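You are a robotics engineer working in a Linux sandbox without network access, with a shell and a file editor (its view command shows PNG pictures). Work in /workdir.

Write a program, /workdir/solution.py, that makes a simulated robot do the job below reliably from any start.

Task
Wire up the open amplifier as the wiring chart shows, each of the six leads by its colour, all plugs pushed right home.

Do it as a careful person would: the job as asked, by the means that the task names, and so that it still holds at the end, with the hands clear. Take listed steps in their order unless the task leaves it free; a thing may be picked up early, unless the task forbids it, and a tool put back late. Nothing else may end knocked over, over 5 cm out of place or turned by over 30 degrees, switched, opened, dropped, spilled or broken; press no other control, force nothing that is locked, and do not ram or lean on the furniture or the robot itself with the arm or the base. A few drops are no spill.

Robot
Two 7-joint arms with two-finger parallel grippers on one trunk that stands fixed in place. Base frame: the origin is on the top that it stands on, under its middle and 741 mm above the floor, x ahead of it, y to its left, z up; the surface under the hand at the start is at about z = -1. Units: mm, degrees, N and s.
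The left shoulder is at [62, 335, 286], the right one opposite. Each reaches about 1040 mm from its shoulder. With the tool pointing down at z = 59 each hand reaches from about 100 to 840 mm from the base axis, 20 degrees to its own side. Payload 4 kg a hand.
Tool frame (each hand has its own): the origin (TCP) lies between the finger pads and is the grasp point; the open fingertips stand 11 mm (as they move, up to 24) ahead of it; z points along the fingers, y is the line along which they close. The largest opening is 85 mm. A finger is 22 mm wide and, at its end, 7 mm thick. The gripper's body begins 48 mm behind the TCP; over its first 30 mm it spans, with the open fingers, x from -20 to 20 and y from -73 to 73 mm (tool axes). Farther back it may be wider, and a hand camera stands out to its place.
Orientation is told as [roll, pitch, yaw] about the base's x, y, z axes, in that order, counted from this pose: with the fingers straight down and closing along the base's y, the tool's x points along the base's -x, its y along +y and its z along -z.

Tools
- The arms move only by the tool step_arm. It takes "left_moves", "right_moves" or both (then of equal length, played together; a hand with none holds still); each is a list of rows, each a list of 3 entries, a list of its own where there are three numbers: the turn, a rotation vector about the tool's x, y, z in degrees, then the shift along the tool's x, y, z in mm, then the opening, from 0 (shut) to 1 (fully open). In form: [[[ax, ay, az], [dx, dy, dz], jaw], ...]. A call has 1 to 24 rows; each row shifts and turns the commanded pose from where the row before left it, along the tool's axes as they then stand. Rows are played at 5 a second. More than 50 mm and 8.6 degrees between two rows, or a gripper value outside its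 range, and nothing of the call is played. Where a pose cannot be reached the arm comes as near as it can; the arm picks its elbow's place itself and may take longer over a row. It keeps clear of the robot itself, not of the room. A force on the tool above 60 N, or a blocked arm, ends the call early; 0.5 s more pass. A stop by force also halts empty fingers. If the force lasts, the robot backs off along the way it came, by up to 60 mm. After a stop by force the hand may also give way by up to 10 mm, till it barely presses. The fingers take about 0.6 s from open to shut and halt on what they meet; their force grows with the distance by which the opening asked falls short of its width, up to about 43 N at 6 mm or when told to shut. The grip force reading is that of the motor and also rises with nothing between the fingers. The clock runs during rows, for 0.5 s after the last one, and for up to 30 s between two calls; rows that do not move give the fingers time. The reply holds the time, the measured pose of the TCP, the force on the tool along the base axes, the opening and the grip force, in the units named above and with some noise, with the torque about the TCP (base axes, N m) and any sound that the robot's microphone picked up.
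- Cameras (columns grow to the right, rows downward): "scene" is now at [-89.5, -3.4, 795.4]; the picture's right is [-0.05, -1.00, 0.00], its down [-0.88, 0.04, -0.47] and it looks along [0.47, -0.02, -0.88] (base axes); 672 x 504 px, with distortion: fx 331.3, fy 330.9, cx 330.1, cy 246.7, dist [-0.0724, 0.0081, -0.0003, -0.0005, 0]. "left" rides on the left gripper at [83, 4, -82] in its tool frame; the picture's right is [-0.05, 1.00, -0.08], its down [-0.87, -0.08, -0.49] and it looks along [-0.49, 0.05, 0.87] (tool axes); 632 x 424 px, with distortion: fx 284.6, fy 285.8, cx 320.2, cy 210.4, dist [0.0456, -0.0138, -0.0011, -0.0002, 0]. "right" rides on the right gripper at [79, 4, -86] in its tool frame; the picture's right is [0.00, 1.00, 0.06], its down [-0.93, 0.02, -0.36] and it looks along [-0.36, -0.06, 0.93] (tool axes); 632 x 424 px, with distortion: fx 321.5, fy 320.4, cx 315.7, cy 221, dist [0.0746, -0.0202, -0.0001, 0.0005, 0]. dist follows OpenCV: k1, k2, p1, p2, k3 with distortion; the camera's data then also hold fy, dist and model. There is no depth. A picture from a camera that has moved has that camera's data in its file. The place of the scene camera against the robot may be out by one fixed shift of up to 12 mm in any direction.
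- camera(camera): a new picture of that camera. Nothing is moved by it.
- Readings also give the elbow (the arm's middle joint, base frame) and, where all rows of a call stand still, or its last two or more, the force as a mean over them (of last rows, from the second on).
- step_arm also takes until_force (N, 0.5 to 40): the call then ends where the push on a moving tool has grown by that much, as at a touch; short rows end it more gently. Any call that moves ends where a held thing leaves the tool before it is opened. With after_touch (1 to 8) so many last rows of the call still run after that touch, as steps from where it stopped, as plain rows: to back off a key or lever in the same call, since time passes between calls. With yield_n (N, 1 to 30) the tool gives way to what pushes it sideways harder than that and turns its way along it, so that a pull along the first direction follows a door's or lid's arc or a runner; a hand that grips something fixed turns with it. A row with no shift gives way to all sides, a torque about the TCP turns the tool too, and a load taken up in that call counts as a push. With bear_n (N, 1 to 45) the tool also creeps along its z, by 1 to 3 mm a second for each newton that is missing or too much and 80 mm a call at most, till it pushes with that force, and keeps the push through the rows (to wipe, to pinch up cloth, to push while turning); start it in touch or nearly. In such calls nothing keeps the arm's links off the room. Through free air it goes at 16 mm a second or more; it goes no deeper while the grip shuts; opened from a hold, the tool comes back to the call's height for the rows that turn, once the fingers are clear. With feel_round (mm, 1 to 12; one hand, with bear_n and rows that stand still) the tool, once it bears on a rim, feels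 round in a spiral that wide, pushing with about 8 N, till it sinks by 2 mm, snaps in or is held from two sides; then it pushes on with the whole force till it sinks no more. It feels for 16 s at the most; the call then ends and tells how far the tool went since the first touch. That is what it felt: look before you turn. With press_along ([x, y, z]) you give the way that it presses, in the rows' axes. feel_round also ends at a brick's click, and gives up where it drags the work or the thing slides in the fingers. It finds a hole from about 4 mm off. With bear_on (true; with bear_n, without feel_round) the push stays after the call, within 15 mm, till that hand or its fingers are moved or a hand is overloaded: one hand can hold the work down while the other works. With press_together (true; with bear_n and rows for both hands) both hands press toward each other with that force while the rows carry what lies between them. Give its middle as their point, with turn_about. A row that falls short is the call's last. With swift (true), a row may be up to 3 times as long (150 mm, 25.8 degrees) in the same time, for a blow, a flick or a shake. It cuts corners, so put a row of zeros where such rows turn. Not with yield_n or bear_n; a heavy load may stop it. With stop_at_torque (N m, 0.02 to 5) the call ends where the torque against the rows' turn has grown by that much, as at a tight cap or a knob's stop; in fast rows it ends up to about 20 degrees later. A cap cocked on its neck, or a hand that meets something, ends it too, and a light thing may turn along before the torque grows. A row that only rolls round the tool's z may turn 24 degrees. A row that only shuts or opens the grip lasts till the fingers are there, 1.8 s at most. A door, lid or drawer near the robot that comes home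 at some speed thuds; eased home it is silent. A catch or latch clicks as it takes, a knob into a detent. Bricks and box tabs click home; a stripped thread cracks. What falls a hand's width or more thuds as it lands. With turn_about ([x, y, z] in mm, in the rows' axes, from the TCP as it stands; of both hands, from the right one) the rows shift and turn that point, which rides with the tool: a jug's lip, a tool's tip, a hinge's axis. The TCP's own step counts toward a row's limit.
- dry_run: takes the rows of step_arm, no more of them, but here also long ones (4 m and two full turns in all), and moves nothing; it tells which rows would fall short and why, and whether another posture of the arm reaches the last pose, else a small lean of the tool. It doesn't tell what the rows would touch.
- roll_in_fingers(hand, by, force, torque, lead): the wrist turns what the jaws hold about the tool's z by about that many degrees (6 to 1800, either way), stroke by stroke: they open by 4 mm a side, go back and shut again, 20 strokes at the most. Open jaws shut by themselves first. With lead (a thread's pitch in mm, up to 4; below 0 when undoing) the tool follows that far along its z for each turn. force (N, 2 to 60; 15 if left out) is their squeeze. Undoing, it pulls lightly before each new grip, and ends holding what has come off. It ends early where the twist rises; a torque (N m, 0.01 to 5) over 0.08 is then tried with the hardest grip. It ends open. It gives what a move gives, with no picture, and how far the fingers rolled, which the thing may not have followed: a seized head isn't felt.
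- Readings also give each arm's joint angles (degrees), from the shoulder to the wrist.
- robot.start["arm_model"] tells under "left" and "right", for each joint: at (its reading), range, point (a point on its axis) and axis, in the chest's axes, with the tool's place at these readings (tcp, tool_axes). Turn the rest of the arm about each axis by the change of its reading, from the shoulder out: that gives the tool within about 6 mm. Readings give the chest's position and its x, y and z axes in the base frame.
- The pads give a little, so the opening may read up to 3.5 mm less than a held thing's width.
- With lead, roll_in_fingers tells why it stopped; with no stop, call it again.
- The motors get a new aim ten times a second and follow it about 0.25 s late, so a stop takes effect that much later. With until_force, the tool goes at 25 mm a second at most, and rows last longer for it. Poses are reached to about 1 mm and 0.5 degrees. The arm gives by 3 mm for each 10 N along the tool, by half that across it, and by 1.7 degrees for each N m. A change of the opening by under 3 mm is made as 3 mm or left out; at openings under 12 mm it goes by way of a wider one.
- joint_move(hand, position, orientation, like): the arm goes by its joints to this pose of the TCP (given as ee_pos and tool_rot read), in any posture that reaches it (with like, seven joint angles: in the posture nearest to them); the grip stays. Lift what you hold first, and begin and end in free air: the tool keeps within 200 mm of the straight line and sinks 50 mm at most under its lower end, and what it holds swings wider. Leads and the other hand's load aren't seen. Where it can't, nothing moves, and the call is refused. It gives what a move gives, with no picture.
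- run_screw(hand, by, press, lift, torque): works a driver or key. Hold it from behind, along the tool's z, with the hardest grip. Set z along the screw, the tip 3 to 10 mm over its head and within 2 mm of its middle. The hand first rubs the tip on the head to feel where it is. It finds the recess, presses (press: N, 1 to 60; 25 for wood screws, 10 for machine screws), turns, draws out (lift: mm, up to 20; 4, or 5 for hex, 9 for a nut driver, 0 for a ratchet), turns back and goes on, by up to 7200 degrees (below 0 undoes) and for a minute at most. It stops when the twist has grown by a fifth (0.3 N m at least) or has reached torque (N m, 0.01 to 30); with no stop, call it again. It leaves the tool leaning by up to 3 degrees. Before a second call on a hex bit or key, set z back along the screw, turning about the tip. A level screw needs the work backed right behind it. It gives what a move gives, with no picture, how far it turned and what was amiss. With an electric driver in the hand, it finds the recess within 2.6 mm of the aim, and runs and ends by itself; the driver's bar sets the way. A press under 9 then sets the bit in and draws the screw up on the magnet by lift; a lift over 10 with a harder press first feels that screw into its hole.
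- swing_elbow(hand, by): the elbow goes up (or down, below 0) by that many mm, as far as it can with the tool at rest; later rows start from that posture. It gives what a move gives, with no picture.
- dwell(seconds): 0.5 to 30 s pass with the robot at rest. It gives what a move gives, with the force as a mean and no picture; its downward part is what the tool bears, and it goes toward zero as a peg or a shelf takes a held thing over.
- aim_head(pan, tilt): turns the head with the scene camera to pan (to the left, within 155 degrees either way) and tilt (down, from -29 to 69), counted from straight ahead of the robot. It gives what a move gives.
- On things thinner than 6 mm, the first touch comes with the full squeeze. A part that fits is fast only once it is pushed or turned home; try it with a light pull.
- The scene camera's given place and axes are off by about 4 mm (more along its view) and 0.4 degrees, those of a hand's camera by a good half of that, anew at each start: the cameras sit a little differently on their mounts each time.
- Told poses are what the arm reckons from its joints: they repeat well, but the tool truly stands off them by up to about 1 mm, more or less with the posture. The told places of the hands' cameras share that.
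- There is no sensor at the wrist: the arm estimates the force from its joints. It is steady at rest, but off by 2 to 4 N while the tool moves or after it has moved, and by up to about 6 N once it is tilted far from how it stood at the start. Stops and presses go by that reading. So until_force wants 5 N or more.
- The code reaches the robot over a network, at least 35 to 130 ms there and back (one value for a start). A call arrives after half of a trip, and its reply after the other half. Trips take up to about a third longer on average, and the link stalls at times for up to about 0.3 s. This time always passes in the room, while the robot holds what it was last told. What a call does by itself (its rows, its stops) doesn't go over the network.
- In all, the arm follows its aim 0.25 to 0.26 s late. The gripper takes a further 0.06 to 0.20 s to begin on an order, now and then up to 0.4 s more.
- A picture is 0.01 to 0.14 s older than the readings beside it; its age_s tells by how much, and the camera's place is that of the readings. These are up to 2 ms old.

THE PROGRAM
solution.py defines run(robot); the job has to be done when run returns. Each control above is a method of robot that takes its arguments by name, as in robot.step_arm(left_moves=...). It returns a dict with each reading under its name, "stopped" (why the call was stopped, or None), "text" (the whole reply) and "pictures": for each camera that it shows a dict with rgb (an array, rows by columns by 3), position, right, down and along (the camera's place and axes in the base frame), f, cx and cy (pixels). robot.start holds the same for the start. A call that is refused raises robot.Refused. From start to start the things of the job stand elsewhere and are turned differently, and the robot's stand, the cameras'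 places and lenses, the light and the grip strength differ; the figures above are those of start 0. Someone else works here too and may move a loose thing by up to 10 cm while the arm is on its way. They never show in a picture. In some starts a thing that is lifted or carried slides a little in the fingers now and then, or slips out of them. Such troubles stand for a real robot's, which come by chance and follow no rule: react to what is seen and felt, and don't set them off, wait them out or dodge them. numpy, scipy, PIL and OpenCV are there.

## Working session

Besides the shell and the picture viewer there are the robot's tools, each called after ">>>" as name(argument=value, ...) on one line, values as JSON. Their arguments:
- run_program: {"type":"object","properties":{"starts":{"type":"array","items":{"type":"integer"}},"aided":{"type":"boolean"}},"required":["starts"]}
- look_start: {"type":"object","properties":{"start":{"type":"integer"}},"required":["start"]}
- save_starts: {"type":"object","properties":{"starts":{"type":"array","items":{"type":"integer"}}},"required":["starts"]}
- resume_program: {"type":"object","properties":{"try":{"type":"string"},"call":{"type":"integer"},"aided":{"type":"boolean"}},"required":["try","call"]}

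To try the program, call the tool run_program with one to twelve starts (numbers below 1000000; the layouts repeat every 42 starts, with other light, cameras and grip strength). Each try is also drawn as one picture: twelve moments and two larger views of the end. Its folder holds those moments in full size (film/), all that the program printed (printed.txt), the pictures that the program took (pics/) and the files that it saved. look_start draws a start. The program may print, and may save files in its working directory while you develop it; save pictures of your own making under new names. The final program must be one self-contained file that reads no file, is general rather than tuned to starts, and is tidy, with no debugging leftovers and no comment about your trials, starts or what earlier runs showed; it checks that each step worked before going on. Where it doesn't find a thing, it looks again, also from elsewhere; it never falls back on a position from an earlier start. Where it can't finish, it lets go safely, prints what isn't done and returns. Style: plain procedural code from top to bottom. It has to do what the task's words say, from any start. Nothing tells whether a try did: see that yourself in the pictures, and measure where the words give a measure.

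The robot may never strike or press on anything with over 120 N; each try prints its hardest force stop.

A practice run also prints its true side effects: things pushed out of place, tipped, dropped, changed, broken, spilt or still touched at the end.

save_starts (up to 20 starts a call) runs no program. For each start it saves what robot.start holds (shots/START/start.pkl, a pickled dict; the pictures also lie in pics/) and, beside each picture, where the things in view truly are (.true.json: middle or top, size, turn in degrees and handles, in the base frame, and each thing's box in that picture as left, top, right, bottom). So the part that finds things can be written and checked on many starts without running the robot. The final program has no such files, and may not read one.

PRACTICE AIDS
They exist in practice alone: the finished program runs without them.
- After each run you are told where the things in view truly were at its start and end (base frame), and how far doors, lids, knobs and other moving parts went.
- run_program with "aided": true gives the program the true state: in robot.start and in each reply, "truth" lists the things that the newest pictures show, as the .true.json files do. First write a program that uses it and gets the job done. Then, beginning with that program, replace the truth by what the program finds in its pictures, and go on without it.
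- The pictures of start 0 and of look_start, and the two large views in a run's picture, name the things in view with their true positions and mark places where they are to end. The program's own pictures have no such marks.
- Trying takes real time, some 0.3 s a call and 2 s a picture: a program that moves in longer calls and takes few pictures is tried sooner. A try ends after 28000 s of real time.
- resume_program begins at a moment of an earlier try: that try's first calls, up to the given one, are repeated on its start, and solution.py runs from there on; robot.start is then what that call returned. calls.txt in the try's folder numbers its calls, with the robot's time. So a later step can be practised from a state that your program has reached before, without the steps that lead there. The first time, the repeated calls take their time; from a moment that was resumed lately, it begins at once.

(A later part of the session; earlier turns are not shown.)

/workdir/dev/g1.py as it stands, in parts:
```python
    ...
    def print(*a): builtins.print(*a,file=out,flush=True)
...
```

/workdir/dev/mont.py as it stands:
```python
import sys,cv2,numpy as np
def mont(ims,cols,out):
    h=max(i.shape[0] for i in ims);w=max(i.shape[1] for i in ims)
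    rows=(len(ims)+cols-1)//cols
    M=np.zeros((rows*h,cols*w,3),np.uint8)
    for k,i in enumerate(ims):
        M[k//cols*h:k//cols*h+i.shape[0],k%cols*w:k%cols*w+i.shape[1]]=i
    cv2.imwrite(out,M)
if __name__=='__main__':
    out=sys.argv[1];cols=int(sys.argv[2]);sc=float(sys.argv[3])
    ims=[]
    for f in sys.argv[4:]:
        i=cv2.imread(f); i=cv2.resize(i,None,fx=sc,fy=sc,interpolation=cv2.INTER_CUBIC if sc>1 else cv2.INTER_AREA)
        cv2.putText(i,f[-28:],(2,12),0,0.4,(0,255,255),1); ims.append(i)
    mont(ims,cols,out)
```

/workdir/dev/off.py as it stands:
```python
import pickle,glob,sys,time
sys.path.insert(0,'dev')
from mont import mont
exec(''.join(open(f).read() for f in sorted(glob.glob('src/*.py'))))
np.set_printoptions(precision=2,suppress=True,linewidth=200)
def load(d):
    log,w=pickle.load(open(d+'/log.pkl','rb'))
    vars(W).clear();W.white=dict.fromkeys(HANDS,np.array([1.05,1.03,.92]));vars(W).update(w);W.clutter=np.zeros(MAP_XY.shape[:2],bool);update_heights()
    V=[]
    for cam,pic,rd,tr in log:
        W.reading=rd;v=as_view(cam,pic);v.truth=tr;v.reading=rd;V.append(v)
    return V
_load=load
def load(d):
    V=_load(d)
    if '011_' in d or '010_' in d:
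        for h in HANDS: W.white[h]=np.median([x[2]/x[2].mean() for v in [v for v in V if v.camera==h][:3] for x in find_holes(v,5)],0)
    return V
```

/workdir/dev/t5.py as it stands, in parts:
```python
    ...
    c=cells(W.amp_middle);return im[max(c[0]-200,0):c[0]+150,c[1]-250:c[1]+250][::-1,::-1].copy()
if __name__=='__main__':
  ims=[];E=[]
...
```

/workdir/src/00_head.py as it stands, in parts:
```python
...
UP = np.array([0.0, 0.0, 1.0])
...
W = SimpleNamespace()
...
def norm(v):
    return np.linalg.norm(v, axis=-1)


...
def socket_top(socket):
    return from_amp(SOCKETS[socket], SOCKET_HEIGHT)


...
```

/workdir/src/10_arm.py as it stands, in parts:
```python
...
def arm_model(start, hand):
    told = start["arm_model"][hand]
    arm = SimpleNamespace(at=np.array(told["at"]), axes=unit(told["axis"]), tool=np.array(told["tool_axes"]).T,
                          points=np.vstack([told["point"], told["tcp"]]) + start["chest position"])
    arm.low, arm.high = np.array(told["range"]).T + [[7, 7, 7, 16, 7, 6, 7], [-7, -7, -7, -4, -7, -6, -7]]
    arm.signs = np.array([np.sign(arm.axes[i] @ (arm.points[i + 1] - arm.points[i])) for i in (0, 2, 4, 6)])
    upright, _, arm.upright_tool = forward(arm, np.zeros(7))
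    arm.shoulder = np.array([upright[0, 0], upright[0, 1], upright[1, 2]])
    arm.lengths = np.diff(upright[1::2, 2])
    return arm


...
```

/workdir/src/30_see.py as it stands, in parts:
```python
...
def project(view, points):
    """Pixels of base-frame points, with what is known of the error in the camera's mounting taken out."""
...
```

```bash
cd /workdir && cat > dev/t8.py <<'E'
exec(open('dev/off.py').read())
import sys
for d in sys.argv[1:]:
    log,w=pickle.load(open(d+'/log.pkl','rb'))
    vars(W).update(w)
    tr=log[-1][3]
    out={}
    for t in tr:
        if t['name'].endswith('plug'):
            c=np.array(t['centre']);s=np.argmin(norm(socket_top(np.arange(12))[:,:2]-c[:2]))
            out[int(s)]=(round(c[2]-socket_top(s)[2],1),t.get('tilt'))
    print(d[-6:],'%.3f'%W.scale,' '.join('%d:%.1f/%d'%(s,*out[s]) for s in sorted(out)))
print([t for t in tr if 'white' in t['name'] or 'amp' in t['name']])
E
python dev/t8.py runs/017_start? runs/012_start?; cat runs/017_start1/printed.txt | head -40
```

```text
start0 1.021 0:8.9/0 1:8.9/0 2:8.9/0 3:8.9/0 4:11.9/0 5:11.9/1 7:11.9/0 8:11.9/0 9:11.9/0 10:11.9/0
start1 1.071 0:12.0/2 1:9.0/0 2:9.0/0 3:9.0/0 4:13.0/0 5:12.0/0 7:12.0/0 8:12.0/1 9:12.0/0 10:12.0/0
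start2 1.047 0:9.5/0 1:8.5/0 2:8.5/0 3:9.5/0 4:11.5/0 5:11.5/1 7:11.5/0 8:11.5/0 9:11.5/1 10:11.5/0
start3 1.015 0:8.6/0 1:8.6/0 2:10.6/1 3:8.6/0 4:10.6/0 5:10.6/0 8:10.6/1 9:10.6/0 10:10.6/1
start4 0.949 0:8.3/0 1:8.3/0 2:8.3/0 3:8.3/0 4:10.3/0 5:10.3/0 7:10.3/1 8:10.3/0 9:10.3/0 10:10.3/0
start5 1.051 0:9.7/0 1:9.7/0 2:9.7/1 3:9.7/0 4:11.7/1 5:11.7/1 7:11.7/1 8:11.7/0 9:11.7/0 10:11.7/0
start6 0.936 0:6.9/0 1:6.9/0 2:-9.1/87 4:8.9/1 5:9.9/0 7:-36.1/90 9:8.9/0 10:8.9/0
start7 0.986 0:8.1/0 1:8.1/0 2:8.1/0 3:8.1/0 4:12.1/0 5:11.1/0 7:-37.9/90 9:11.1/0 10:10.1/0
start0 1.022 0:9.0/0 1:9.0/0 2:9.0/0 3:9.0/1 4:12.0/0 5:12.0/0 6:-29.0/43 8:12.0/0
start1 1.073 0:410.1/15 1:9.1/0 2:9.1/0 3:9.1/1 4:12.1/0
[{'name': 'white lead', 'centre': [303.0, 75.0, 91.0], 'corners': [[262.0, 40.0, 99.0], [262.0, 30.0, 93.0], [344.0, 93.0, 91.0], [338.0, 106.0, 78.0]], 'top_z': 100.0}, {'name': 'white plug', 'centre': [261.0, 32.0, 53.0], 'size': [14.0, 14.0, 49.0], 'yaw': 145.0, 'tilt': 0, 'foot_top_z': [29.0, 78.0]}, {'name': 'white plug', 'centre': [282.0, 97.0, 53.0], 'size': [14.0, 14.0, 49.0], 'yaw': -152.0, 'tilt': 0, 'foot_top_z': [29.0, 78.0]}]
```

```bash
cd /workdir && sed -n 1,5p runs/017_start1/calls.txt | cut -c1-300; awk '{print}' runs/017_start1/calls.txt | sed -n 500,535p | cut -c1-260; grep -h -B1 -A1 "bear 46" runs/017_start?/log.txt | grep -E "bear 46" | cut -c1-140
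```

```text
1 15.4 s joint_move
2 17.4 s joint_move
3 17.5 s camera
4 23.7 s joint_move
5 23.8 s camera
500 996.6 s step_arm
501 996.7 s camera
502 997.8 s step_arm
503 997.9 s camera
504 998.7 s step_arm
505 999.5 s step_arm
506 1000.3 s step_arm
507 1003.1 s step_arm
508 1003.9 s step_arm
509 1004.7 s step_arm
510 1005.5 s step_arm
511 1006.3 s step_arm
512 1007.1 s step_arm
513 1007.9 s step_arm
514 1009.3 s step_arm
515 1010.5 s step_arm
516 1011.4 s step_arm
517 1012.1 s step_arm
518 1013.1 s step_arm
519 1014.9 s step_arm
520 1015.7 s step_arm
521 1016.5 s step_arm
522 1017.3 s step_arm
523 1018.1 s step_arm
524 1018.9 s step_arm
525 1019.7 s step_arm
526 1020.5 s step_arm
527 1021.3 s step_arm
528 1022.1 s step_arm
529 1022.9 s step_arm
530 1023.8 s step_arm
531 1025.9 s step_arm
532 1026.0 s dry_run
533 1028.8 s step_arm
534 1032.6 s joint_move
535 1033.8 s step_arm
 1281 1352     bear 46 True peak 29.9 [-6.4  0.2 21.5] 10.1 None
  820  781     bear 46 True peak 22.4 [-9.7  0.  19.5] 6.4 ([308.0, -112.0, 56.0], 2)
 1024 1010     bear 46 True peak 38.2 [-6.5 -0.2 22.7] 9.2 ([302.0, 111.0, 55.0], 2)
 1162 1195     bear 46 True peak 23.1 [-3.5 -0.1 21.8] 8.7 None
  445  399     bear 46 True peak 20.7 [-10.6   0.4  20.3] 5.1 ([299.0, -74.0, 51.0], 0)
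  901  921     bear 46 True peak 20.7 [-10.9  -0.4  19.1] 5.4 ([262.0, 31.0, 48.0], 0)
  535  428     bear 46 True peak 18.9 [-11.   -0.1  18.7] 6.5 ([278.0, -27.0, 47.0], 0)
  803  769     bear 46 True peak 47.5 [-8.2 -0.1 20.6] 13.3 ([252.0, 33.0, 46.0], 2)
  899  939     bear 46 True peak 25.0 [-11.3   0.2  18.4] 7.7 ([240.0, -65.0, 47.0], 2)
 1407 1498     bear 46 False peak 20.4 [-4.3  1.2 18.4] 6.5 None
 1556 1697     bear 46 True peak 22.9 [-9.  -0.7 19.4] 6.2 None
  263  240     bear 46 True peak 10.8 [-6.6 -0.6 20.3] 2.3 ([365.0, 41.0, 49.0], 3)
  578  578     bear 46 False peak 52.0 [-7.1 -0.7 23.4] 13.4 ([269.0, -23.0, 51.0], 3)
  593  603     bear 46 False peak 38.3 [-1.3 -0.5 16.2] 11.7 ([269.0, -23.0, 51.0], 4)
  609  627     bear 46 False peak 48.6 [-11.   -0.2  23. ] 12.0 ([269.0, -23.0, 51.0], 4)
  702  744     bear 46 True peak 25.3 [-7.5 -0.7 20.6] 7.1 ([268.0, -24.0, 47.0], 1)
  775  851     bear 46 True peak 20.5 [-13.7   0.2  18.9] 7.4 ([278.0, -64.0, 49.0], 1)
  843  957     bear 46 True peak 21.1 [-13.   -0.   19.3] 5.8 ([278.0, -64.0, 49.0], 0)
  916 1056     bear 46 True peak 25.5 [-8.7 -0.6 20.1] 6.7 ([361.0, -61.0, 49.0], 3)
 1056 1229     bear 46 True peak 24.6 [-10.1   0.4  19.2] 8.9 ([282.0, 72.0, 47.0], 2)
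 1200 1385     bear 46 True peak 22.1 [-6.9 -0.1 21.2] 5.9 None
 1317 1487     bear 46 True peak 23.6 [-3.5 -0.2 17.3] 7.3 None
  283  253     bear 46 True peak 23.2 [-11.   -1.   19.6] 8.0 ([410.0, 113.0, 56.0], 2)
  467  441     bear 46 True peak 30.3 [-5.7 -0.6 20.4] 8.7 ([343.0, -21.0, 56.0], 2)
  852  902     bear 46 True peak 43.6 [-5.8 -0.6 21.5] 12.1 ([399.0, -63.0, 56.0], 2)
  980 1046     bear 46 True peak 20.5 [-7.8  0.2 21.9] 3.5 ([315.0, 87.0, 54.0], 2)
  355  319     bear 46 False peak 49.3 [-17.1   1.   21.4] 12.5 ([365.0, 126.0, 46.0], 20)
  373  348     bear 46 False peak 38.2 [-15.8   1.8  15.1] 9.1 ([368.0, 127.0, 45.0], 34)
  382  359     bear 46 False peak 7.7 [-15.9   3.3  16.3] 7.7 ([368.0, 128.0, 46.0], 35)
  552  539     bear 46 True peak 22.7 [-12.3   0.2  17.7] 6.5 ([371.0, 22.0, 42.0], 0)
 1400 1561     bear 46 True peak 26.7 [-12.9  -2.   18.6] 8.4 ([377.0, -30.0, 44.0], 5)
 1497 1712     bear 46 True peak 18.4 [-11.3   0.5  19.3] 3.6 ([295.0, -45.0, 43.0], 4)
 1565 1814     bear 46 True peak 20.4 [-11.8   0.3  18.7] 4.8 ([377.0, -31.0, 42.0], 1)
 1649 1928     bear 46 True peak 15.4 [-14.1   0.4  17.9] 4.1 ([280.0, 88.0, 40.0], 2)
 1787 2092     bear 46 False peak 22.8 [-5.6  0.6 18. ] 7.0 None
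 2016 2352     bear 46 True peak 47.9 [-9.5  0.2 19.2] 11.0 ([360.0, 125.0, 43.0], 2)
  541  494     bear 46 True peak 24.2 [-9.1 -1.  20.4] 4.4 ([274.0, -3.0, 46.0], 3)
  927  910     bear 46 True peak 19.9 [-5.  -0.7 21.1] 6.0 ([192.0, -71.0, 46.0], 2)
```

```bash
cd /workdir && cat dev/res.py dev/x1.py; grep -h -E "probe 13|bear 19" runs/017_start{0,1,4}/log.txt | cut -c1-120
```

```text
def restore(robot,d):
    set_up(robot)
    w=pickle.load(open('/workdir/runs/'+d+'/log.pkl','rb'))[1]
    for k in ('camera_fix','white','scale','bench','wiring','amp_middle','amp_yaw','chart','ground','camera_mount','arm'): setattr(W,k,w[k])
    update_heights()
_su=set_up
def set_up(robot):
    st=dict(robot.start)
    if 'arm_model' not in st or any(h not in st.get('pictures',{}) for h in HANDS):
        s0=pickle.load(open('/workdir/shots/0/start.pkl','rb'))
        class F: start=s0
        _su(F);W.robot=robot
        order(robot.dwell,seconds=0.5)
    else: _su(robot)
def _run(robot):
    restore(robot,'012_start1');W.seated={8:'yellow',4:'red',9:'red',5:'blue'};update_heights()
    h='right';W.gap[h]=0;_truth['c']='blue'
    face=np.array([11.4,-0.1,32.]);_truth['face']=face
    R=grip_pose(np.zeros(3),-UP,heading(np.radians(-80)),35.)[1]
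    top=sight_socket(h,10);seat=top-R@face;pin=9*W.scale;toward=unit(-R[:,2]*[1,1,0])
    def T(s):
        a=[(t['centre'],t.get('tilt')) for t in W.reading.get('truth',[]) if t['name']=='blue plug']
        say(s,a[:1],W.reading[h+'_tool_rot'],W.reading[h+'_grasp_force'],W.reading[h+'_finger_gap'])
    here=measured_pose(h)[0]
    follow(h,[(at_height(0.25*here+0.75*seat,seat[2]+pin+22),R)],20.)
    settle(h,seat+(pin+5)*UP,R);T('above')
    shift(h,-24*UP,3.,until_force=15);T('probe');say(W.reading['stopped'])
    set_gap(h,opening());T('open')
    corner=np.array([11,0,FINGERTIP]);_truth['face']=corner
    goal=top+(25*W.scale+9)*UP-R@corner
    follow(h,[(goal,R)]);settle(h,goal,R);T('up');say(measured_pose(h)[0]-goal)
    set_gap(h,9.0);T('shut');take(h)
    for i in range(16):
        shift(h,-2*UP,2.,until_force=30);T('push')
        if W.reading[h+'_contact_force'][2]>45: break
    take(h)
    set_gap(h,opening());T('open')
  248  197     probe 13 [ 0.4 -0.3  3.3] -1.9 ([392.0, 123.0, 60.0], 1)
  255  205     bear 19 True peak 21.8 [ 0.4 -0.1 -1.5] 2.8 ([392.0, 123.0, 56.0], 1)
  306  256     probe 13 [-0.4 -0.7  8.6] -0.4 ([393.0, 123.0, 64.0], 1)
  311  263     probe 13 [0.2 0.2 4.5] -1.6 ([392.0, 123.0, 60.0], 1)
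  317  270     bear 19 True peak 17.2 [ 0.2 -0.1  0.2] 1.0 ([392.0, 123.0, 56.0], 1)
  412  360     probe 13 [ 0.6  0.5 -0.1] 0.6 ([387.0, 62.0, 56.0], 2)
  413  362     bear 19 True peak 4.1 [ 0.6  0.5 -0. ] 2.4 ([387.0, 62.0, 56.0], 2)
  494  442     probe 13 [ 0.6 -0.1 -1.5] 11.6 ([324.0, -6.0, 56.0], 1)
  496  444     bear 19 True peak 15.4 [ 0.5 -0.1 -1.4] 13.7 ([324.0, -6.0, 56.0], 1)
  580  522     probe 13 [-0.2 -0.1  8.1] 2.3 ([383.0, 12.0, 64.0], 1)
  584  530     probe 13 [1.5 0.1 4.2] 2.4 ([383.0, 10.0, 60.0], 1)
  591  538     bear 19 True peak 21.5 [ 1.1 -0.2 -1.1] 5.4 ([383.0, 10.0, 55.0], 0)
  646  595     probe 13 [ 0.7  0.2 -0.4] 0.4 ([296.0, 53.0, 53.0], 1)
  648  597     bear 19 True peak 4.1 [ 0.7  0.1 -0.4] 2.4 ([296.0, 53.0, 53.0], 1)
  707  651     probe 13 [ 0.1 -0.7  3.9] -1.5 ([279.0, -3.0, 57.0], 2)
  712  659     bear 19 True peak 13.9 [ 0.2 -0.5 -0.4] 3.4 ([279.0, -3.0, 53.0], 2)
  771  730     probe 13 [ 1.  -0.1  3.3] -0.4 ([288.0, -47.0, 60.0], 1)
  777  740     bear 19 True peak 17.0 [ 1.2 -0.1 -0.7] 3.9 ([288.0, -47.0, 56.0], 0)
  837  804     probe 13 [0.4 0.2 4.5] 3.3 ([378.0, -49.0, 60.0], 1)
  843  814     bear 19 True peak 22.1 [0.3 0.  0.1] 7.7 ([378.0, -49.0, 55.0], 0)
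  902  873     probe 13 [ 0.1 -0.3  6.4] -4.9 ([288.0, -46.0, 63.0], 1)
  907  882     probe 13 [3.7 0.7 8.9] 0.4 ([286.0, -49.0, 65.0], 1)
  912  893     probe 13 [ 0.1 -0.2  3.1] -4.1 ([288.0, -47.0, 60.0], 2)
  917  904     bear 19 True peak 14.8 [ 0.3 -0.3 -0.6] -0.4 ([288.0, -47.0, 56.0], 2)
  997  983     probe 13 [-0.6  0.  13.2] -2.3 ([307.0, 166.0, 67.0], 1)
 1003  996     probe 13 [ 1.6  0.5 -1. ] -1.8 ([305.0, 166.0, 53.0], 0)
 1005  998     bear 19 True peak 1.2 [ 1.6  0.5 -1. ] -0.2 ([305.0, 166.0, 53.0], 0)
 1051 1057     probe 13 [0.2 0.2 1.1] -4.5 ([299.0, 101.0, 56.0], 1)
 1056 1071     bear 19 True peak 11.6 [ 0.1  0.2 -0.9] 0.0 ([299.0, 101.0, 53.0], 1)
 1114 1155     probe 13 [ 1.1 -0.4  3. ] 0.8 None
 1118 1165     bear 19 True peak 17.2 [ 0.7 -0.2 -1.2] 3.2 None
 1198 1259     probe 13 [-1.   0.   4.2] -4.2 None
 1203 1270     bear 19 True peak 13.8 [-0.8 -0.1  0.8] 1.6 None
 1264 1327     probe 13 [0.5 0.2 3.4] -1.2 None
 1268 1334     bear 19 False peak 18.9 [0.2 0.2 2.5] 4.2 None
  488  406     probe 13 [ 0.1 -0.1  0.5] -9.7 ([341.0, -67.0, 57.0], 1)
  489  408     bear 19 True peak 0 [ 0.  -0.2  0.5] -8.1 ([341.0, -67.0, 57.0], 1)
  562  472     probe 13 [-1.   0.2 -1.6] 2.5 ([401.0, -43.0, 56.0], 1)
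  563  474     bear 19 True peak 4.7 [-1.1  0.2 -1.6] 3.3 ([401.0, -43.0, 56.0], 1)
  619  532     probe 13 [ 0.1 -0.4  3.1] -0.6 ([306.0, -8.0, 58.0], 1)
  624  540     bear 19 True peak 16.0 [ 0.4 -0.2 -1.5] 4.3 ([306.0, -7.0, 53.0], 0)
  680  590     probe 13 [-0.5 -0.1 -1.3] 3.5 ([294.0, -68.0, 53.0], 0)
  682  592     bear 19 True peak 7.6 [-0.5 -0.2 -1.3] 5.5 ([294.0, -68.0, 53.0], 0)
  756  683     probe 13 [-1.6 -0.5 -0.7] 12.1 ([402.0, -105.0, 57.0], 1)
  758  688     bear 19 True peak 15.0 [-2.1 -0.5 -1.7] 13.0 ([402.0, -105.0, 56.0], 0)
  801  742     probe 13 [ 1.1 -0.5  5.1] 3.0 ([309.0, -112.0, 61.0], 3)
  807  751     bear 19 False peak 23.1 [ 1.2 -0.6  3.9] 5.9 ([309.0, -112.0, 60.0], 3)
  946  900     probe 13 [ 0.1  0.3 -1.4] 1.8 ([304.0, 42.0, 53.0], 0)
  948  902     bear 19 True peak 6.0 [ 0.1  0.3 -1.4] 3.8 ([304.0, 42.0, 53.0], 0)
 1003  965     probe 13 [ 0.3 -0.4  1.8] 0.6 ([303.0, 111.0, 56.0], 1)
 1008  979     bear 19 False peak 19.9 [ 0.1 -0.4  0.6] 4.4 ([304.0, 111.0, 55.0], 2)
 1079 1076     probe 13 [ 0.5 -0.4  3.6] 0.7 None
 1084 1087     bear 19 True peak 15.8 [ 0.5 -0.6 -0.4] 3.8 None
 1142 1155     probe 13 [0.4 0.2 7.7] 1.2 None
 1146 1166     probe 13 [ 1.1 -0.5  4.4] -1.2 None
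 1150 1175     bear 19 False peak 21.2 [ 1.4 -0.2  3.4] 3.7 None
 1233 1268     probe 13 [-0.7 -0.3  2.9] -0.6 ([400.0, 10.0, 60.0], 2)
 1239 1282     bear 19 True peak 18.3 [-0.5 -0.5 -1.8] 3.6 ([400.0, 11.0, 56.0], 2)
 1291 1343     probe 13 [-0.4 -0.1  8.1] 1.7 ([400.0, 75.0, 65.0], 1)
 1296 1354     probe 13 [ 1.1 -0.2  2.8] -1.3 ([399.0, 75.0, 60.0], 1)
 1301 1368     bear 19 True peak 16.4 [ 1.7 -0.1 -1.3] 4.4 ([398.0, 75.0, 56.0], 0)
  191  150     probe 13 [-0.7 -0.2 -1.3] 1.8 ([367.0, 97.0, 49.0], 0)
  193  152     bear 19 True peak 6.2 [-0.7 -0.2 -1.4] 4.3 ([367.0, 97.0, 49.0], 0)
  247  205     probe 13 [-0.3 -0.1  1.6] -1.2 ([365.0, 41.0, 51.0], 0)
  252  217     bear 19 False peak 18.4 [-0.4 -0.5  1.2] 4.0 ([365.0, 41.0, 51.0], 1)
  359  332     probe 13 [ 0.2 -0.5 -0.4] 3.0 ([310.0, -25.0, 49.0], 0)
  361  334     bear 19 True peak 6.5 [ 0.1 -0.6 -0.4] 4.7 ([310.0, -25.0, 49.0], 0)
  421  401     probe 13 [-0.4 -0.1 -1.3] 0.4 ([364.0, -7.0, 49.0], 1)
  422  403     bear 19 True peak 4.4 [-0.4 -0.1 -1.4] 2.4 ([363.0, -7.0, 49.0], 1)
  473  459     probe 13 [ 0.3 -0.6 -0.8] 0.3 ([281.0, 29.0, 47.0], 1)
  474  461     bear 19 True peak 4.1 [ 0.3 -0.5 -0.8] 2.3 ([281.0, 29.0, 47.0], 1)
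  556  541     probe 13 [-0.9 -0.5  4.8] -0.4 ([269.0, -23.0, 52.0], 3)
  561  548     bear 19 False peak 20.6 [-1.4 -0.5  3.3] 5.6 ([269.0, -23.0, 52.0], 4)
  685  710     probe 13 [-0.7 -0.6  3.9] 0.3 ([268.0, -23.0, 52.0], 1)
  690  718     bear 19 False peak 21.9 [-0.9 -0.7  2.7] 3.9 ([269.0, -23.0, 51.0], 2)
  758  810     probe 13 [ 0.1 -0.2  4. ] -1.5 ([278.0, -64.0, 54.0], 1)
  762  818     bear 19 False peak 18.6 [ 0.2 -0.2  3.3] 4.7 ([278.0, -64.0, 53.0], 1)
  824  920     probe 13 [ 0.2 -0.1  5.4] -2.6 ([278.0, -64.0, 54.0], 1)
  829  928     bear 19 False peak 17.8 [0.5 0.1 4.7] 3.8 ([278.0, -64.0, 54.0], 1)
  898 1021     probe 13 [ 0.2 -0.2  4.5] -2.8 ([361.0, -61.0, 54.0], 1)
  902 1028     bear 19 False peak 18.4 [ 0.2 -0.4  3.3] 2.0 ([361.0, -61.0, 53.0], 1)
  972 1122     probe 13 [ 0.2  0.1 -0.6] 0.1 ([278.0, -63.0, 49.0], 1)
  974 1124     bear 19 True peak 4.8 [ 0.3  0.1 -0.6] 2.4 ([278.0, -63.0, 49.0], 1)
 1040 1196     probe 13 [-0.3  0.3  2.6] -0.9 ([283.0, 73.0, 51.0], 0)
 1044 1203     bear 19 False peak 19.1 [-0.3  0.5  2.4] 5.0 ([283.0, 73.0, 51.0], 0)
 1113 1284     probe 13 [0.7 0.  3.6] 0.6 ([285.0, 133.0, 52.0], 0)
 1119 1293     bear 19 True peak 19.3 [ 0.7  0.1 -1.2] 4.6 ([285.0, 134.0, 47.0], 0)
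 1183 1355     probe 13 [-1.  -0.3  5.3] -2.4 None
 1187 1360     bear 19 False peak 16.8 [-1.2 -0.4  4.8] 3.9 None
 1298 1460     probe 13 [-1.2 -0.3  4.7] -2.7 None
 1303 1467     bear 19 False peak 18.0 [-1.9 -0.3  3.4] 3.4 None
```

```bash
cd /workdir && cat > dev/crop.py <<'E'
exec(open('dev/off.py').read())
def crops(d,socket,idx,out,size=45,h=12):
    V=load(d);ims=[]
    for i in idx:
        v=V[i];P=socket_top(socket)+h*UP;u=project(v,P);dist=norm(P-v.place);r=int(size*v.focal[0]/dist)
        if not(0<u[0]<v.rgb.shape[1] and 0<u[1]<v.rgb.shape[0]): continue
        im=cv2.getRectSubPix(v.rgb,(2*r,2*r),tuple(map(float,u)));im=cv2.resize(im,(300,300),interpolation=cv2.INTER_CUBIC).clip(0,255).astype(np.uint8)[...,::-1].copy()
        cv2.putText(im,'%s #%d'%(d[-6:],i),(2,12),0,0.45,(0,255,255),1);ims.append(im)
    return ims
if __name__=='__main__':
    a=crops('runs/017_start1',0,range(98,125),'')[:10]+crops('runs/017_start3',2,range(82,110),'')[:10]
    mont(a,5,'/tmp/c.png')
E
python dev/crop.py
```

```text
(no output)
```

View /tmp/c.png

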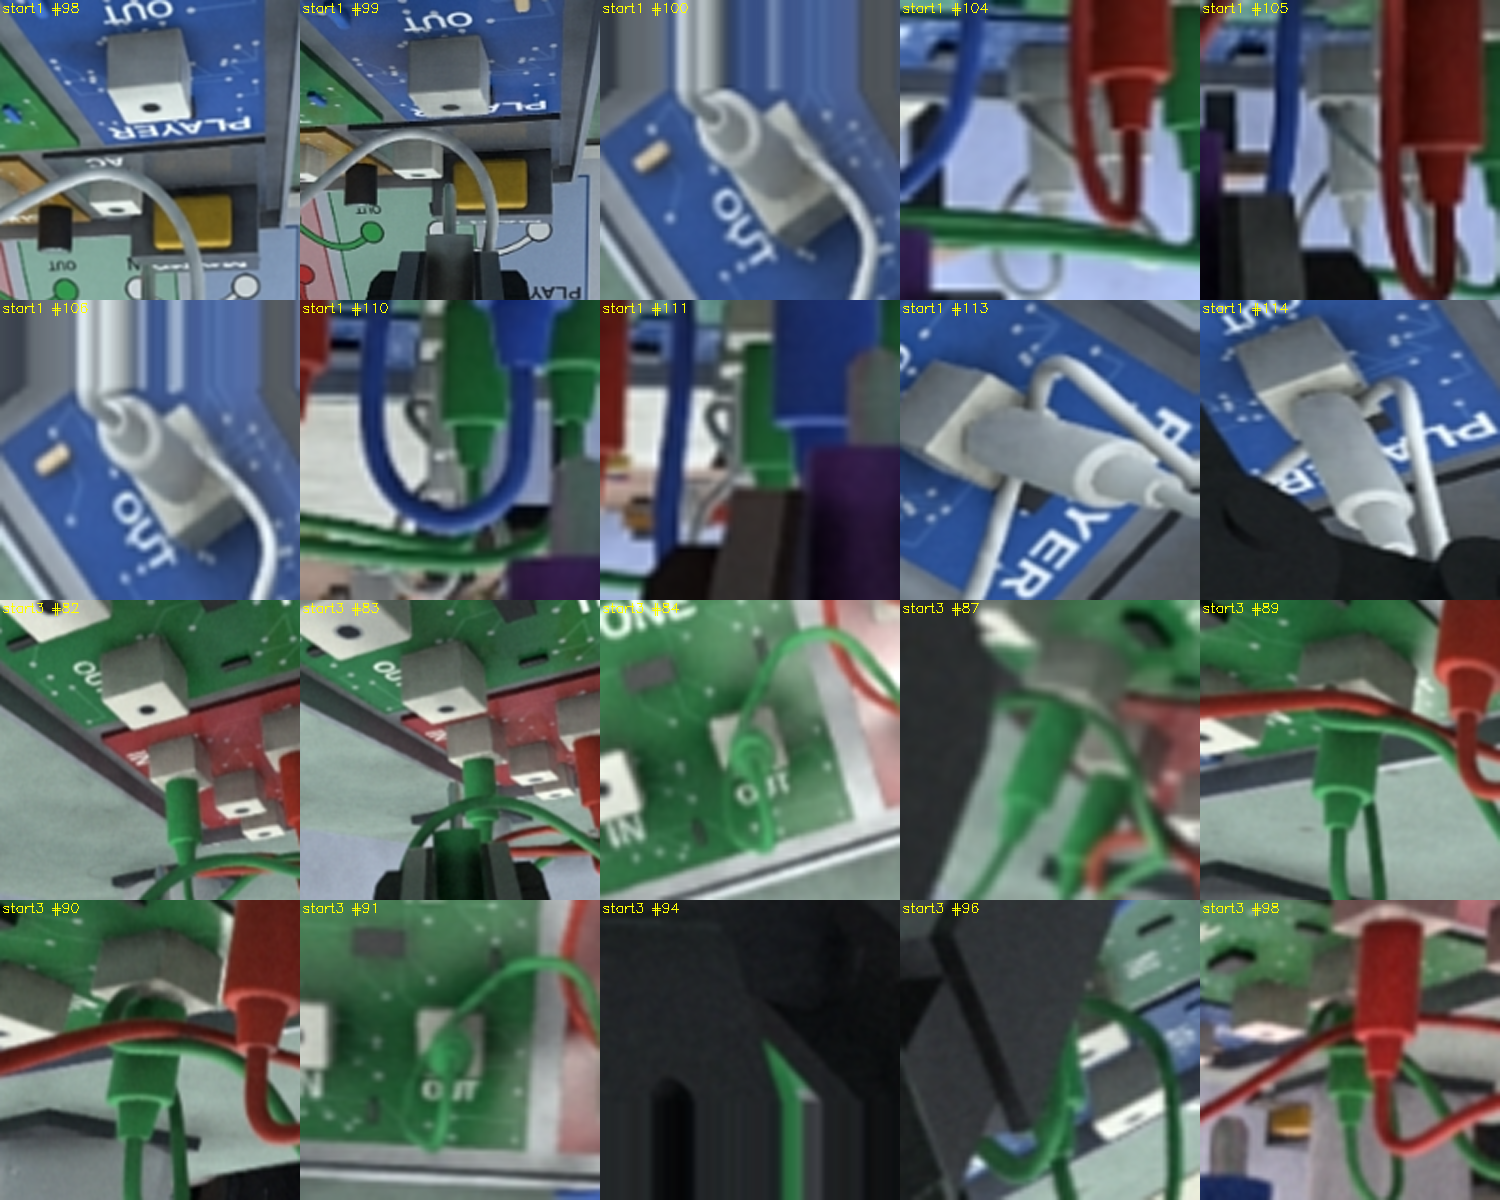

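```bash
cd /workdir && cat > dev/t9.py <<'E'
import re,sys,numpy as np
for k in range(8):
    L=open(f'runs/017_start{k}/log.txt').read().split('\n')
    for l in L:
        if ' study ' in l: sc=float(re.search(r' (\d\.\d\d\d) ',l).group(1))
        m=re.search(r'take_up \[(.*?)\]',l)
        if m: face=np.array(m.group(1).split(),float)
        m=re.search(r'pick \(.*lean (\d+)',l)
        if m: lean=float(m.group(1))
        if 'PULL' in l: face=None
        m=re.search(r'sight #(\d+)',l)
        if m: n=m.group(1)
        m=re.search(r'route sock (\d+)',l)
        if m: s=m.group(1)
        m=re.search(r'(probe 8|bear 46 \w+ peak [\d.]+) \[(.*?)\] (.*)',l)
        if m and face is not None:
            z=float(m.group(2).split()[2]);a=np.radians(lean)
            print(k,'s'+s,'#'+n,'lean',lean,m.group(1),'corner %.1f'%(z+(face[0]-11)*np.cos(a)+(face[2]-23.5)*np.sin(a)-25*sc),m.group(3))
E
python dev/t9.py
```

```text
0 s11 #127 lean 35.0 probe 8 corner 3.5 1.9 None
0 s11 #127 lean 35.0 bear 46 True peak 29.9 corner -0.5 10.1 None
1 s5 #83 lean 50.0 probe 8 corner 3.1 3.3 ([308.0, -112.0, 60.0], 3)
1 s5 #83 lean 50.0 bear 46 True peak 22.4 corner -1.5 6.4 ([308.0, -112.0, 56.0], 2)
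1 s0 #99 lean 35.0 probe 8 corner 2.0 2.1 ([303.0, 111.0, 56.0], 1)
1 s0 #99 lean 35.0 bear 46 True peak 38.2 corner 1.0 9.2 ([302.0, 111.0, 55.0], 2)
1 s6 #111 lean 35.0 probe 8 corner 4.2 1.5 None
1 s6 #111 lean 35.0 bear 46 True peak 23.1 corner -0.6 8.7 None
2 s4 #43 lean 50.0 probe 8 corner 3.5 1.7 ([299.0, -75.0, 55.0], 1)
2 s4 #43 lean 50.0 bear 46 True peak 20.7 corner -1.0 5.1 ([299.0, -74.0, 51.0], 0)
2 s1 #85 lean 55.0 probe 8 corner 2.6 1.2 ([261.0, 31.0, 53.0], 2)
2 s1 #85 lean 55.0 bear 46 True peak 20.7 corner -2.0 5.4 ([262.0, 31.0, 48.0], 0)
3 s4 #57 lean 50.0 probe 8 corner 3.6 2.1 ([278.0, -26.0, 52.0], 1)
3 s4 #57 lean 50.0 bear 46 True peak 18.9 corner -1.8 6.5 ([278.0, -27.0, 47.0], 0)
3 s2 #83 lean 40.0 probe 8 corner 2.8 5.2 ([252.0, 33.0, 49.0], 3)
3 s2 #83 lean 40.0 bear 46 True peak 47.5 corner -1.3 13.3 ([252.0, 33.0, 46.0], 2)
3 s5 #90 lean 50.0 probe 8 corner 2.7 4.2 ([240.0, -65.0, 51.0], 4)
3 s5 #90 lean 50.0 bear 46 True peak 25.0 corner -1.9 7.7 ([240.0, -65.0, 47.0], 2)
3 s6 #132 lean 35.0 probe 8 corner 2.7 2.4 None
3 s6 #132 lean 35.0 bear 46 False peak 20.4 corner -3.4 6.5 None
3 s6 #132 lean 35.0 probe 8 corner -4.9 3.2 None
3 s6 #141 lean 50.0 probe 8 corner 2.7 2.1 None
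3 s6 #141 lean 50.0 bear 46 True peak 22.9 corner -1.9 6.2 None
4 s8 #26 lean 35.0 probe 8 corner 0.9 -0.1 ([365.0, 42.0, 51.0], 3)
4 s8 #26 lean 35.0 bear 46 True peak 10.8 corner -1.3 2.3 ([365.0, 41.0, 49.0], 3)
4 s3 #56 lean 40.0 probe 8 corner 3.4 2.5 ([269.0, -23.0, 52.0], 4)
4 s3 #56 lean 40.0 bear 46 False peak 52.0 corner 3.0 13.4 ([269.0, -23.0, 51.0], 3)
4 s3 #56 lean 40.0 probe 8 corner 1.7 2.0 ([269.0, -23.0, 51.0], 4)
4 s3 #56 lean 40.0 bear 46 False peak 38.3 corner -4.2 11.7 ([269.0, -23.0, 51.0], 4)
4 s3 #56 lean 40.0 probe 8 corner 3.2 2.0 ([269.0, -23.0, 51.0], 4)
4 s3 #56 lean 40.0 bear 46 False peak 48.6 corner 2.6 12.0 ([269.0, -23.0, 51.0], 4)
4 s3 #62 lean 40.0 probe 8 corner 2.9 1.0 ([268.0, -23.0, 51.0], 2)
4 s3 #62 lean 40.0 bear 46 True peak 25.3 corner -1.5 7.1 ([268.0, -24.0, 47.0], 1)
4 s5 #68 lean 55.0 probe 8 corner 3.0 3.0 ([278.0, -64.0, 54.0], 3)
4 s5 #68 lean 55.0 bear 46 True peak 20.5 corner -1.0 7.4 ([278.0, -64.0, 49.0], 1)
4 s1 #92 lean 45.0 probe 8 corner 2.8 2.7 ([282.0, 73.0, 51.0], 1)
4 s1 #92 lean 45.0 bear 46 True peak 24.6 corner -1.5 8.9 ([282.0, 72.0, 47.0], 2)
4 s11 #106 lean 35.0 probe 8 corner 4.1 0.3 None
4 s11 #106 lean 35.0 bear 46 True peak 22.1 corner -0.4 5.9 None
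4 s6 #116 lean 35.0 probe 8 corner 3.3 1.5 None
4 s6 #116 lean 35.0 bear 46 True peak 23.6 corner -3.8 7.3 None
5 s7 #29 lean 55.0 probe 8 corner 3.8 1.2 ([410.0, 113.0, 60.0], 3)
5 s7 #29 lean 55.0 bear 46 True peak 23.2 corner -0.9 8.0 ([410.0, 113.0, 56.0], 2)
5 s4 #44 lean 40.0 probe 8 corner 4.1 3.1 ([343.0, -20.0, 61.0], 5)
5 s4 #44 lean 40.0 bear 46 True peak 30.3 corner -0.9 8.7 ([343.0, -21.0, 56.0], 2)
5 s10 #82 lean 35.0 probe 8 corner 4.6 2.9 ([399.0, -62.0, 61.0], 6)
5 s10 #82 lean 35.0 bear 46 True peak 43.6 corner -0.2 12.1 ([399.0, -63.0, 56.0], 2)
5 s1 #92 lean 40.0 probe 8 corner 3.3 -0.4 ([315.0, 88.0, 58.0], 1)
5 s1 #92 lean 40.0 bear 46 True peak 20.5 corner -0.4 3.5 ([315.0, 87.0, 54.0], 2)
6 s7 #34 lean 55.0 probe 8 corner 4.3 2.2 ([364.0, 126.0, 48.0], 16)
6 s7 #34 lean 55.0 bear 46 False peak 49.3 corner 2.2 12.5 ([365.0, 126.0, 46.0], 20)
6 s7 #34 lean 55.0 probe 8 corner 1.9 1.2 ([363.0, 126.0, 47.0], 15)
6 s7 #34 lean 55.0 bear 46 False peak 38.2 corner -4.1 9.1 ([368.0, 127.0, 45.0], 34)
6 s7 #34 lean 55.0 probe 8 corner -3.3 4.3 ([369.0, 127.0, 46.0], 34)
6 s7 #34 lean 55.0 bear 46 False peak 7.7 corner -2.9 7.7 ([368.0, 128.0, 46.0], 35)
6 s9 #52 lean 55.0 probe 8 corner 2.5 2.5 ([371.0, 23.0, 47.0], 0)
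6 s9 #52 lean 55.0 bear 46 True peak 22.7 corner -1.8 6.5 ([371.0, 22.0, 42.0], 0)
6 s10 #145 lean 55.0 probe 8 corner 2.2 1.6 ([377.0, -31.0, 47.0], 0)
6 s10 #145 lean 55.0 bear 46 True peak 20.4 corner -1.8 4.8 ([377.0, -31.0, 42.0], 1)
6 s1 #151 lean 55.0 probe 8 corner 2.3 1.3 ([280.0, 88.0, 45.0], 3)
6 s1 #151 lean 55.0 bear 46 True peak 15.4 corner -2.1 4.1 ([280.0, 88.0, 40.0], 2)
6 s11 #163 lean 35.0 probe 8 corner 2.5 2.7 None
6 s11 #163 lean 35.0 bear 46 False peak 22.8 corner -3.9 7.0 None
6 s11 #163 lean 35.0 probe 8 corner -5.7 2.4 None
6 s7 #186 lean 50.0 probe 8 corner 2.9 0.3 ([361.0, 125.0, 47.0], 7)
6 s7 #186 lean 50.0 bear 46 True peak 47.9 corner -1.6 11.0 ([360.0, 125.0, 43.0], 2)
7 s9 #50 lean 45.0 probe 8 corner 3.4 1.3 ([273.0, -4.0, 50.0], 4)
7 s9 #50 lean 45.0 bear 46 True peak 24.2 corner -0.7 4.4 ([274.0, -3.0, 46.0], 3)
7 s5 #87 lean 35.0 probe 8 corner 3.2 2.1 ([192.0, -70.0, 49.0], 4)
7 s5 #87 lean 35.0 bear 46 True peak 19.9 corner -1.0 6.0 ([192.0, -71.0, 46.0], 2)
```

```bash
cd /workdir && cat > dev/t10.py <<'E'
exec(open('dev/off.py').read())
import re
ims=[]
for k in range(8):
    d=f'runs/017_start{k}';V=load(d)
    for l in open(d+'/log.txt'):
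        m=re.search(r'route sock (\d+) side (\S+) way (\S+)',l)
        if m: s=int(m.group(1));second=m.group(3)=='False';side=int(m.group(2))
        m=re.search(r'sight #(\d+)',l)
        if m: n=int(m.group(1))
        if 'PUSH' in l and second:
            v=V[n];u=project(v,socket_top(s)+25*UP)
            a=[sum(p)-s for p in W.wiring.values() if s in p][0];e=socket_top(a)-socket_top(s)
            im=cv2.getRectSubPix(v.rgb,(230,200),tuple(map(float,u))).astype(np.uint8)[::-1,::-1,::-1].copy()
            cv2.putText(im,'%d s%d a%d sh%s'%(k,s,(np.degrees(np.arctan2(e[1],e[0]))-side+180)%360-180,l.split('shoulder')[1][1]),(2,12),0,0.45,(0,255,255),1);ims.append(im)
mont(ims,8,'/tmp/c.png')
E
python dev/t10.py
```

```text
(no output)
```

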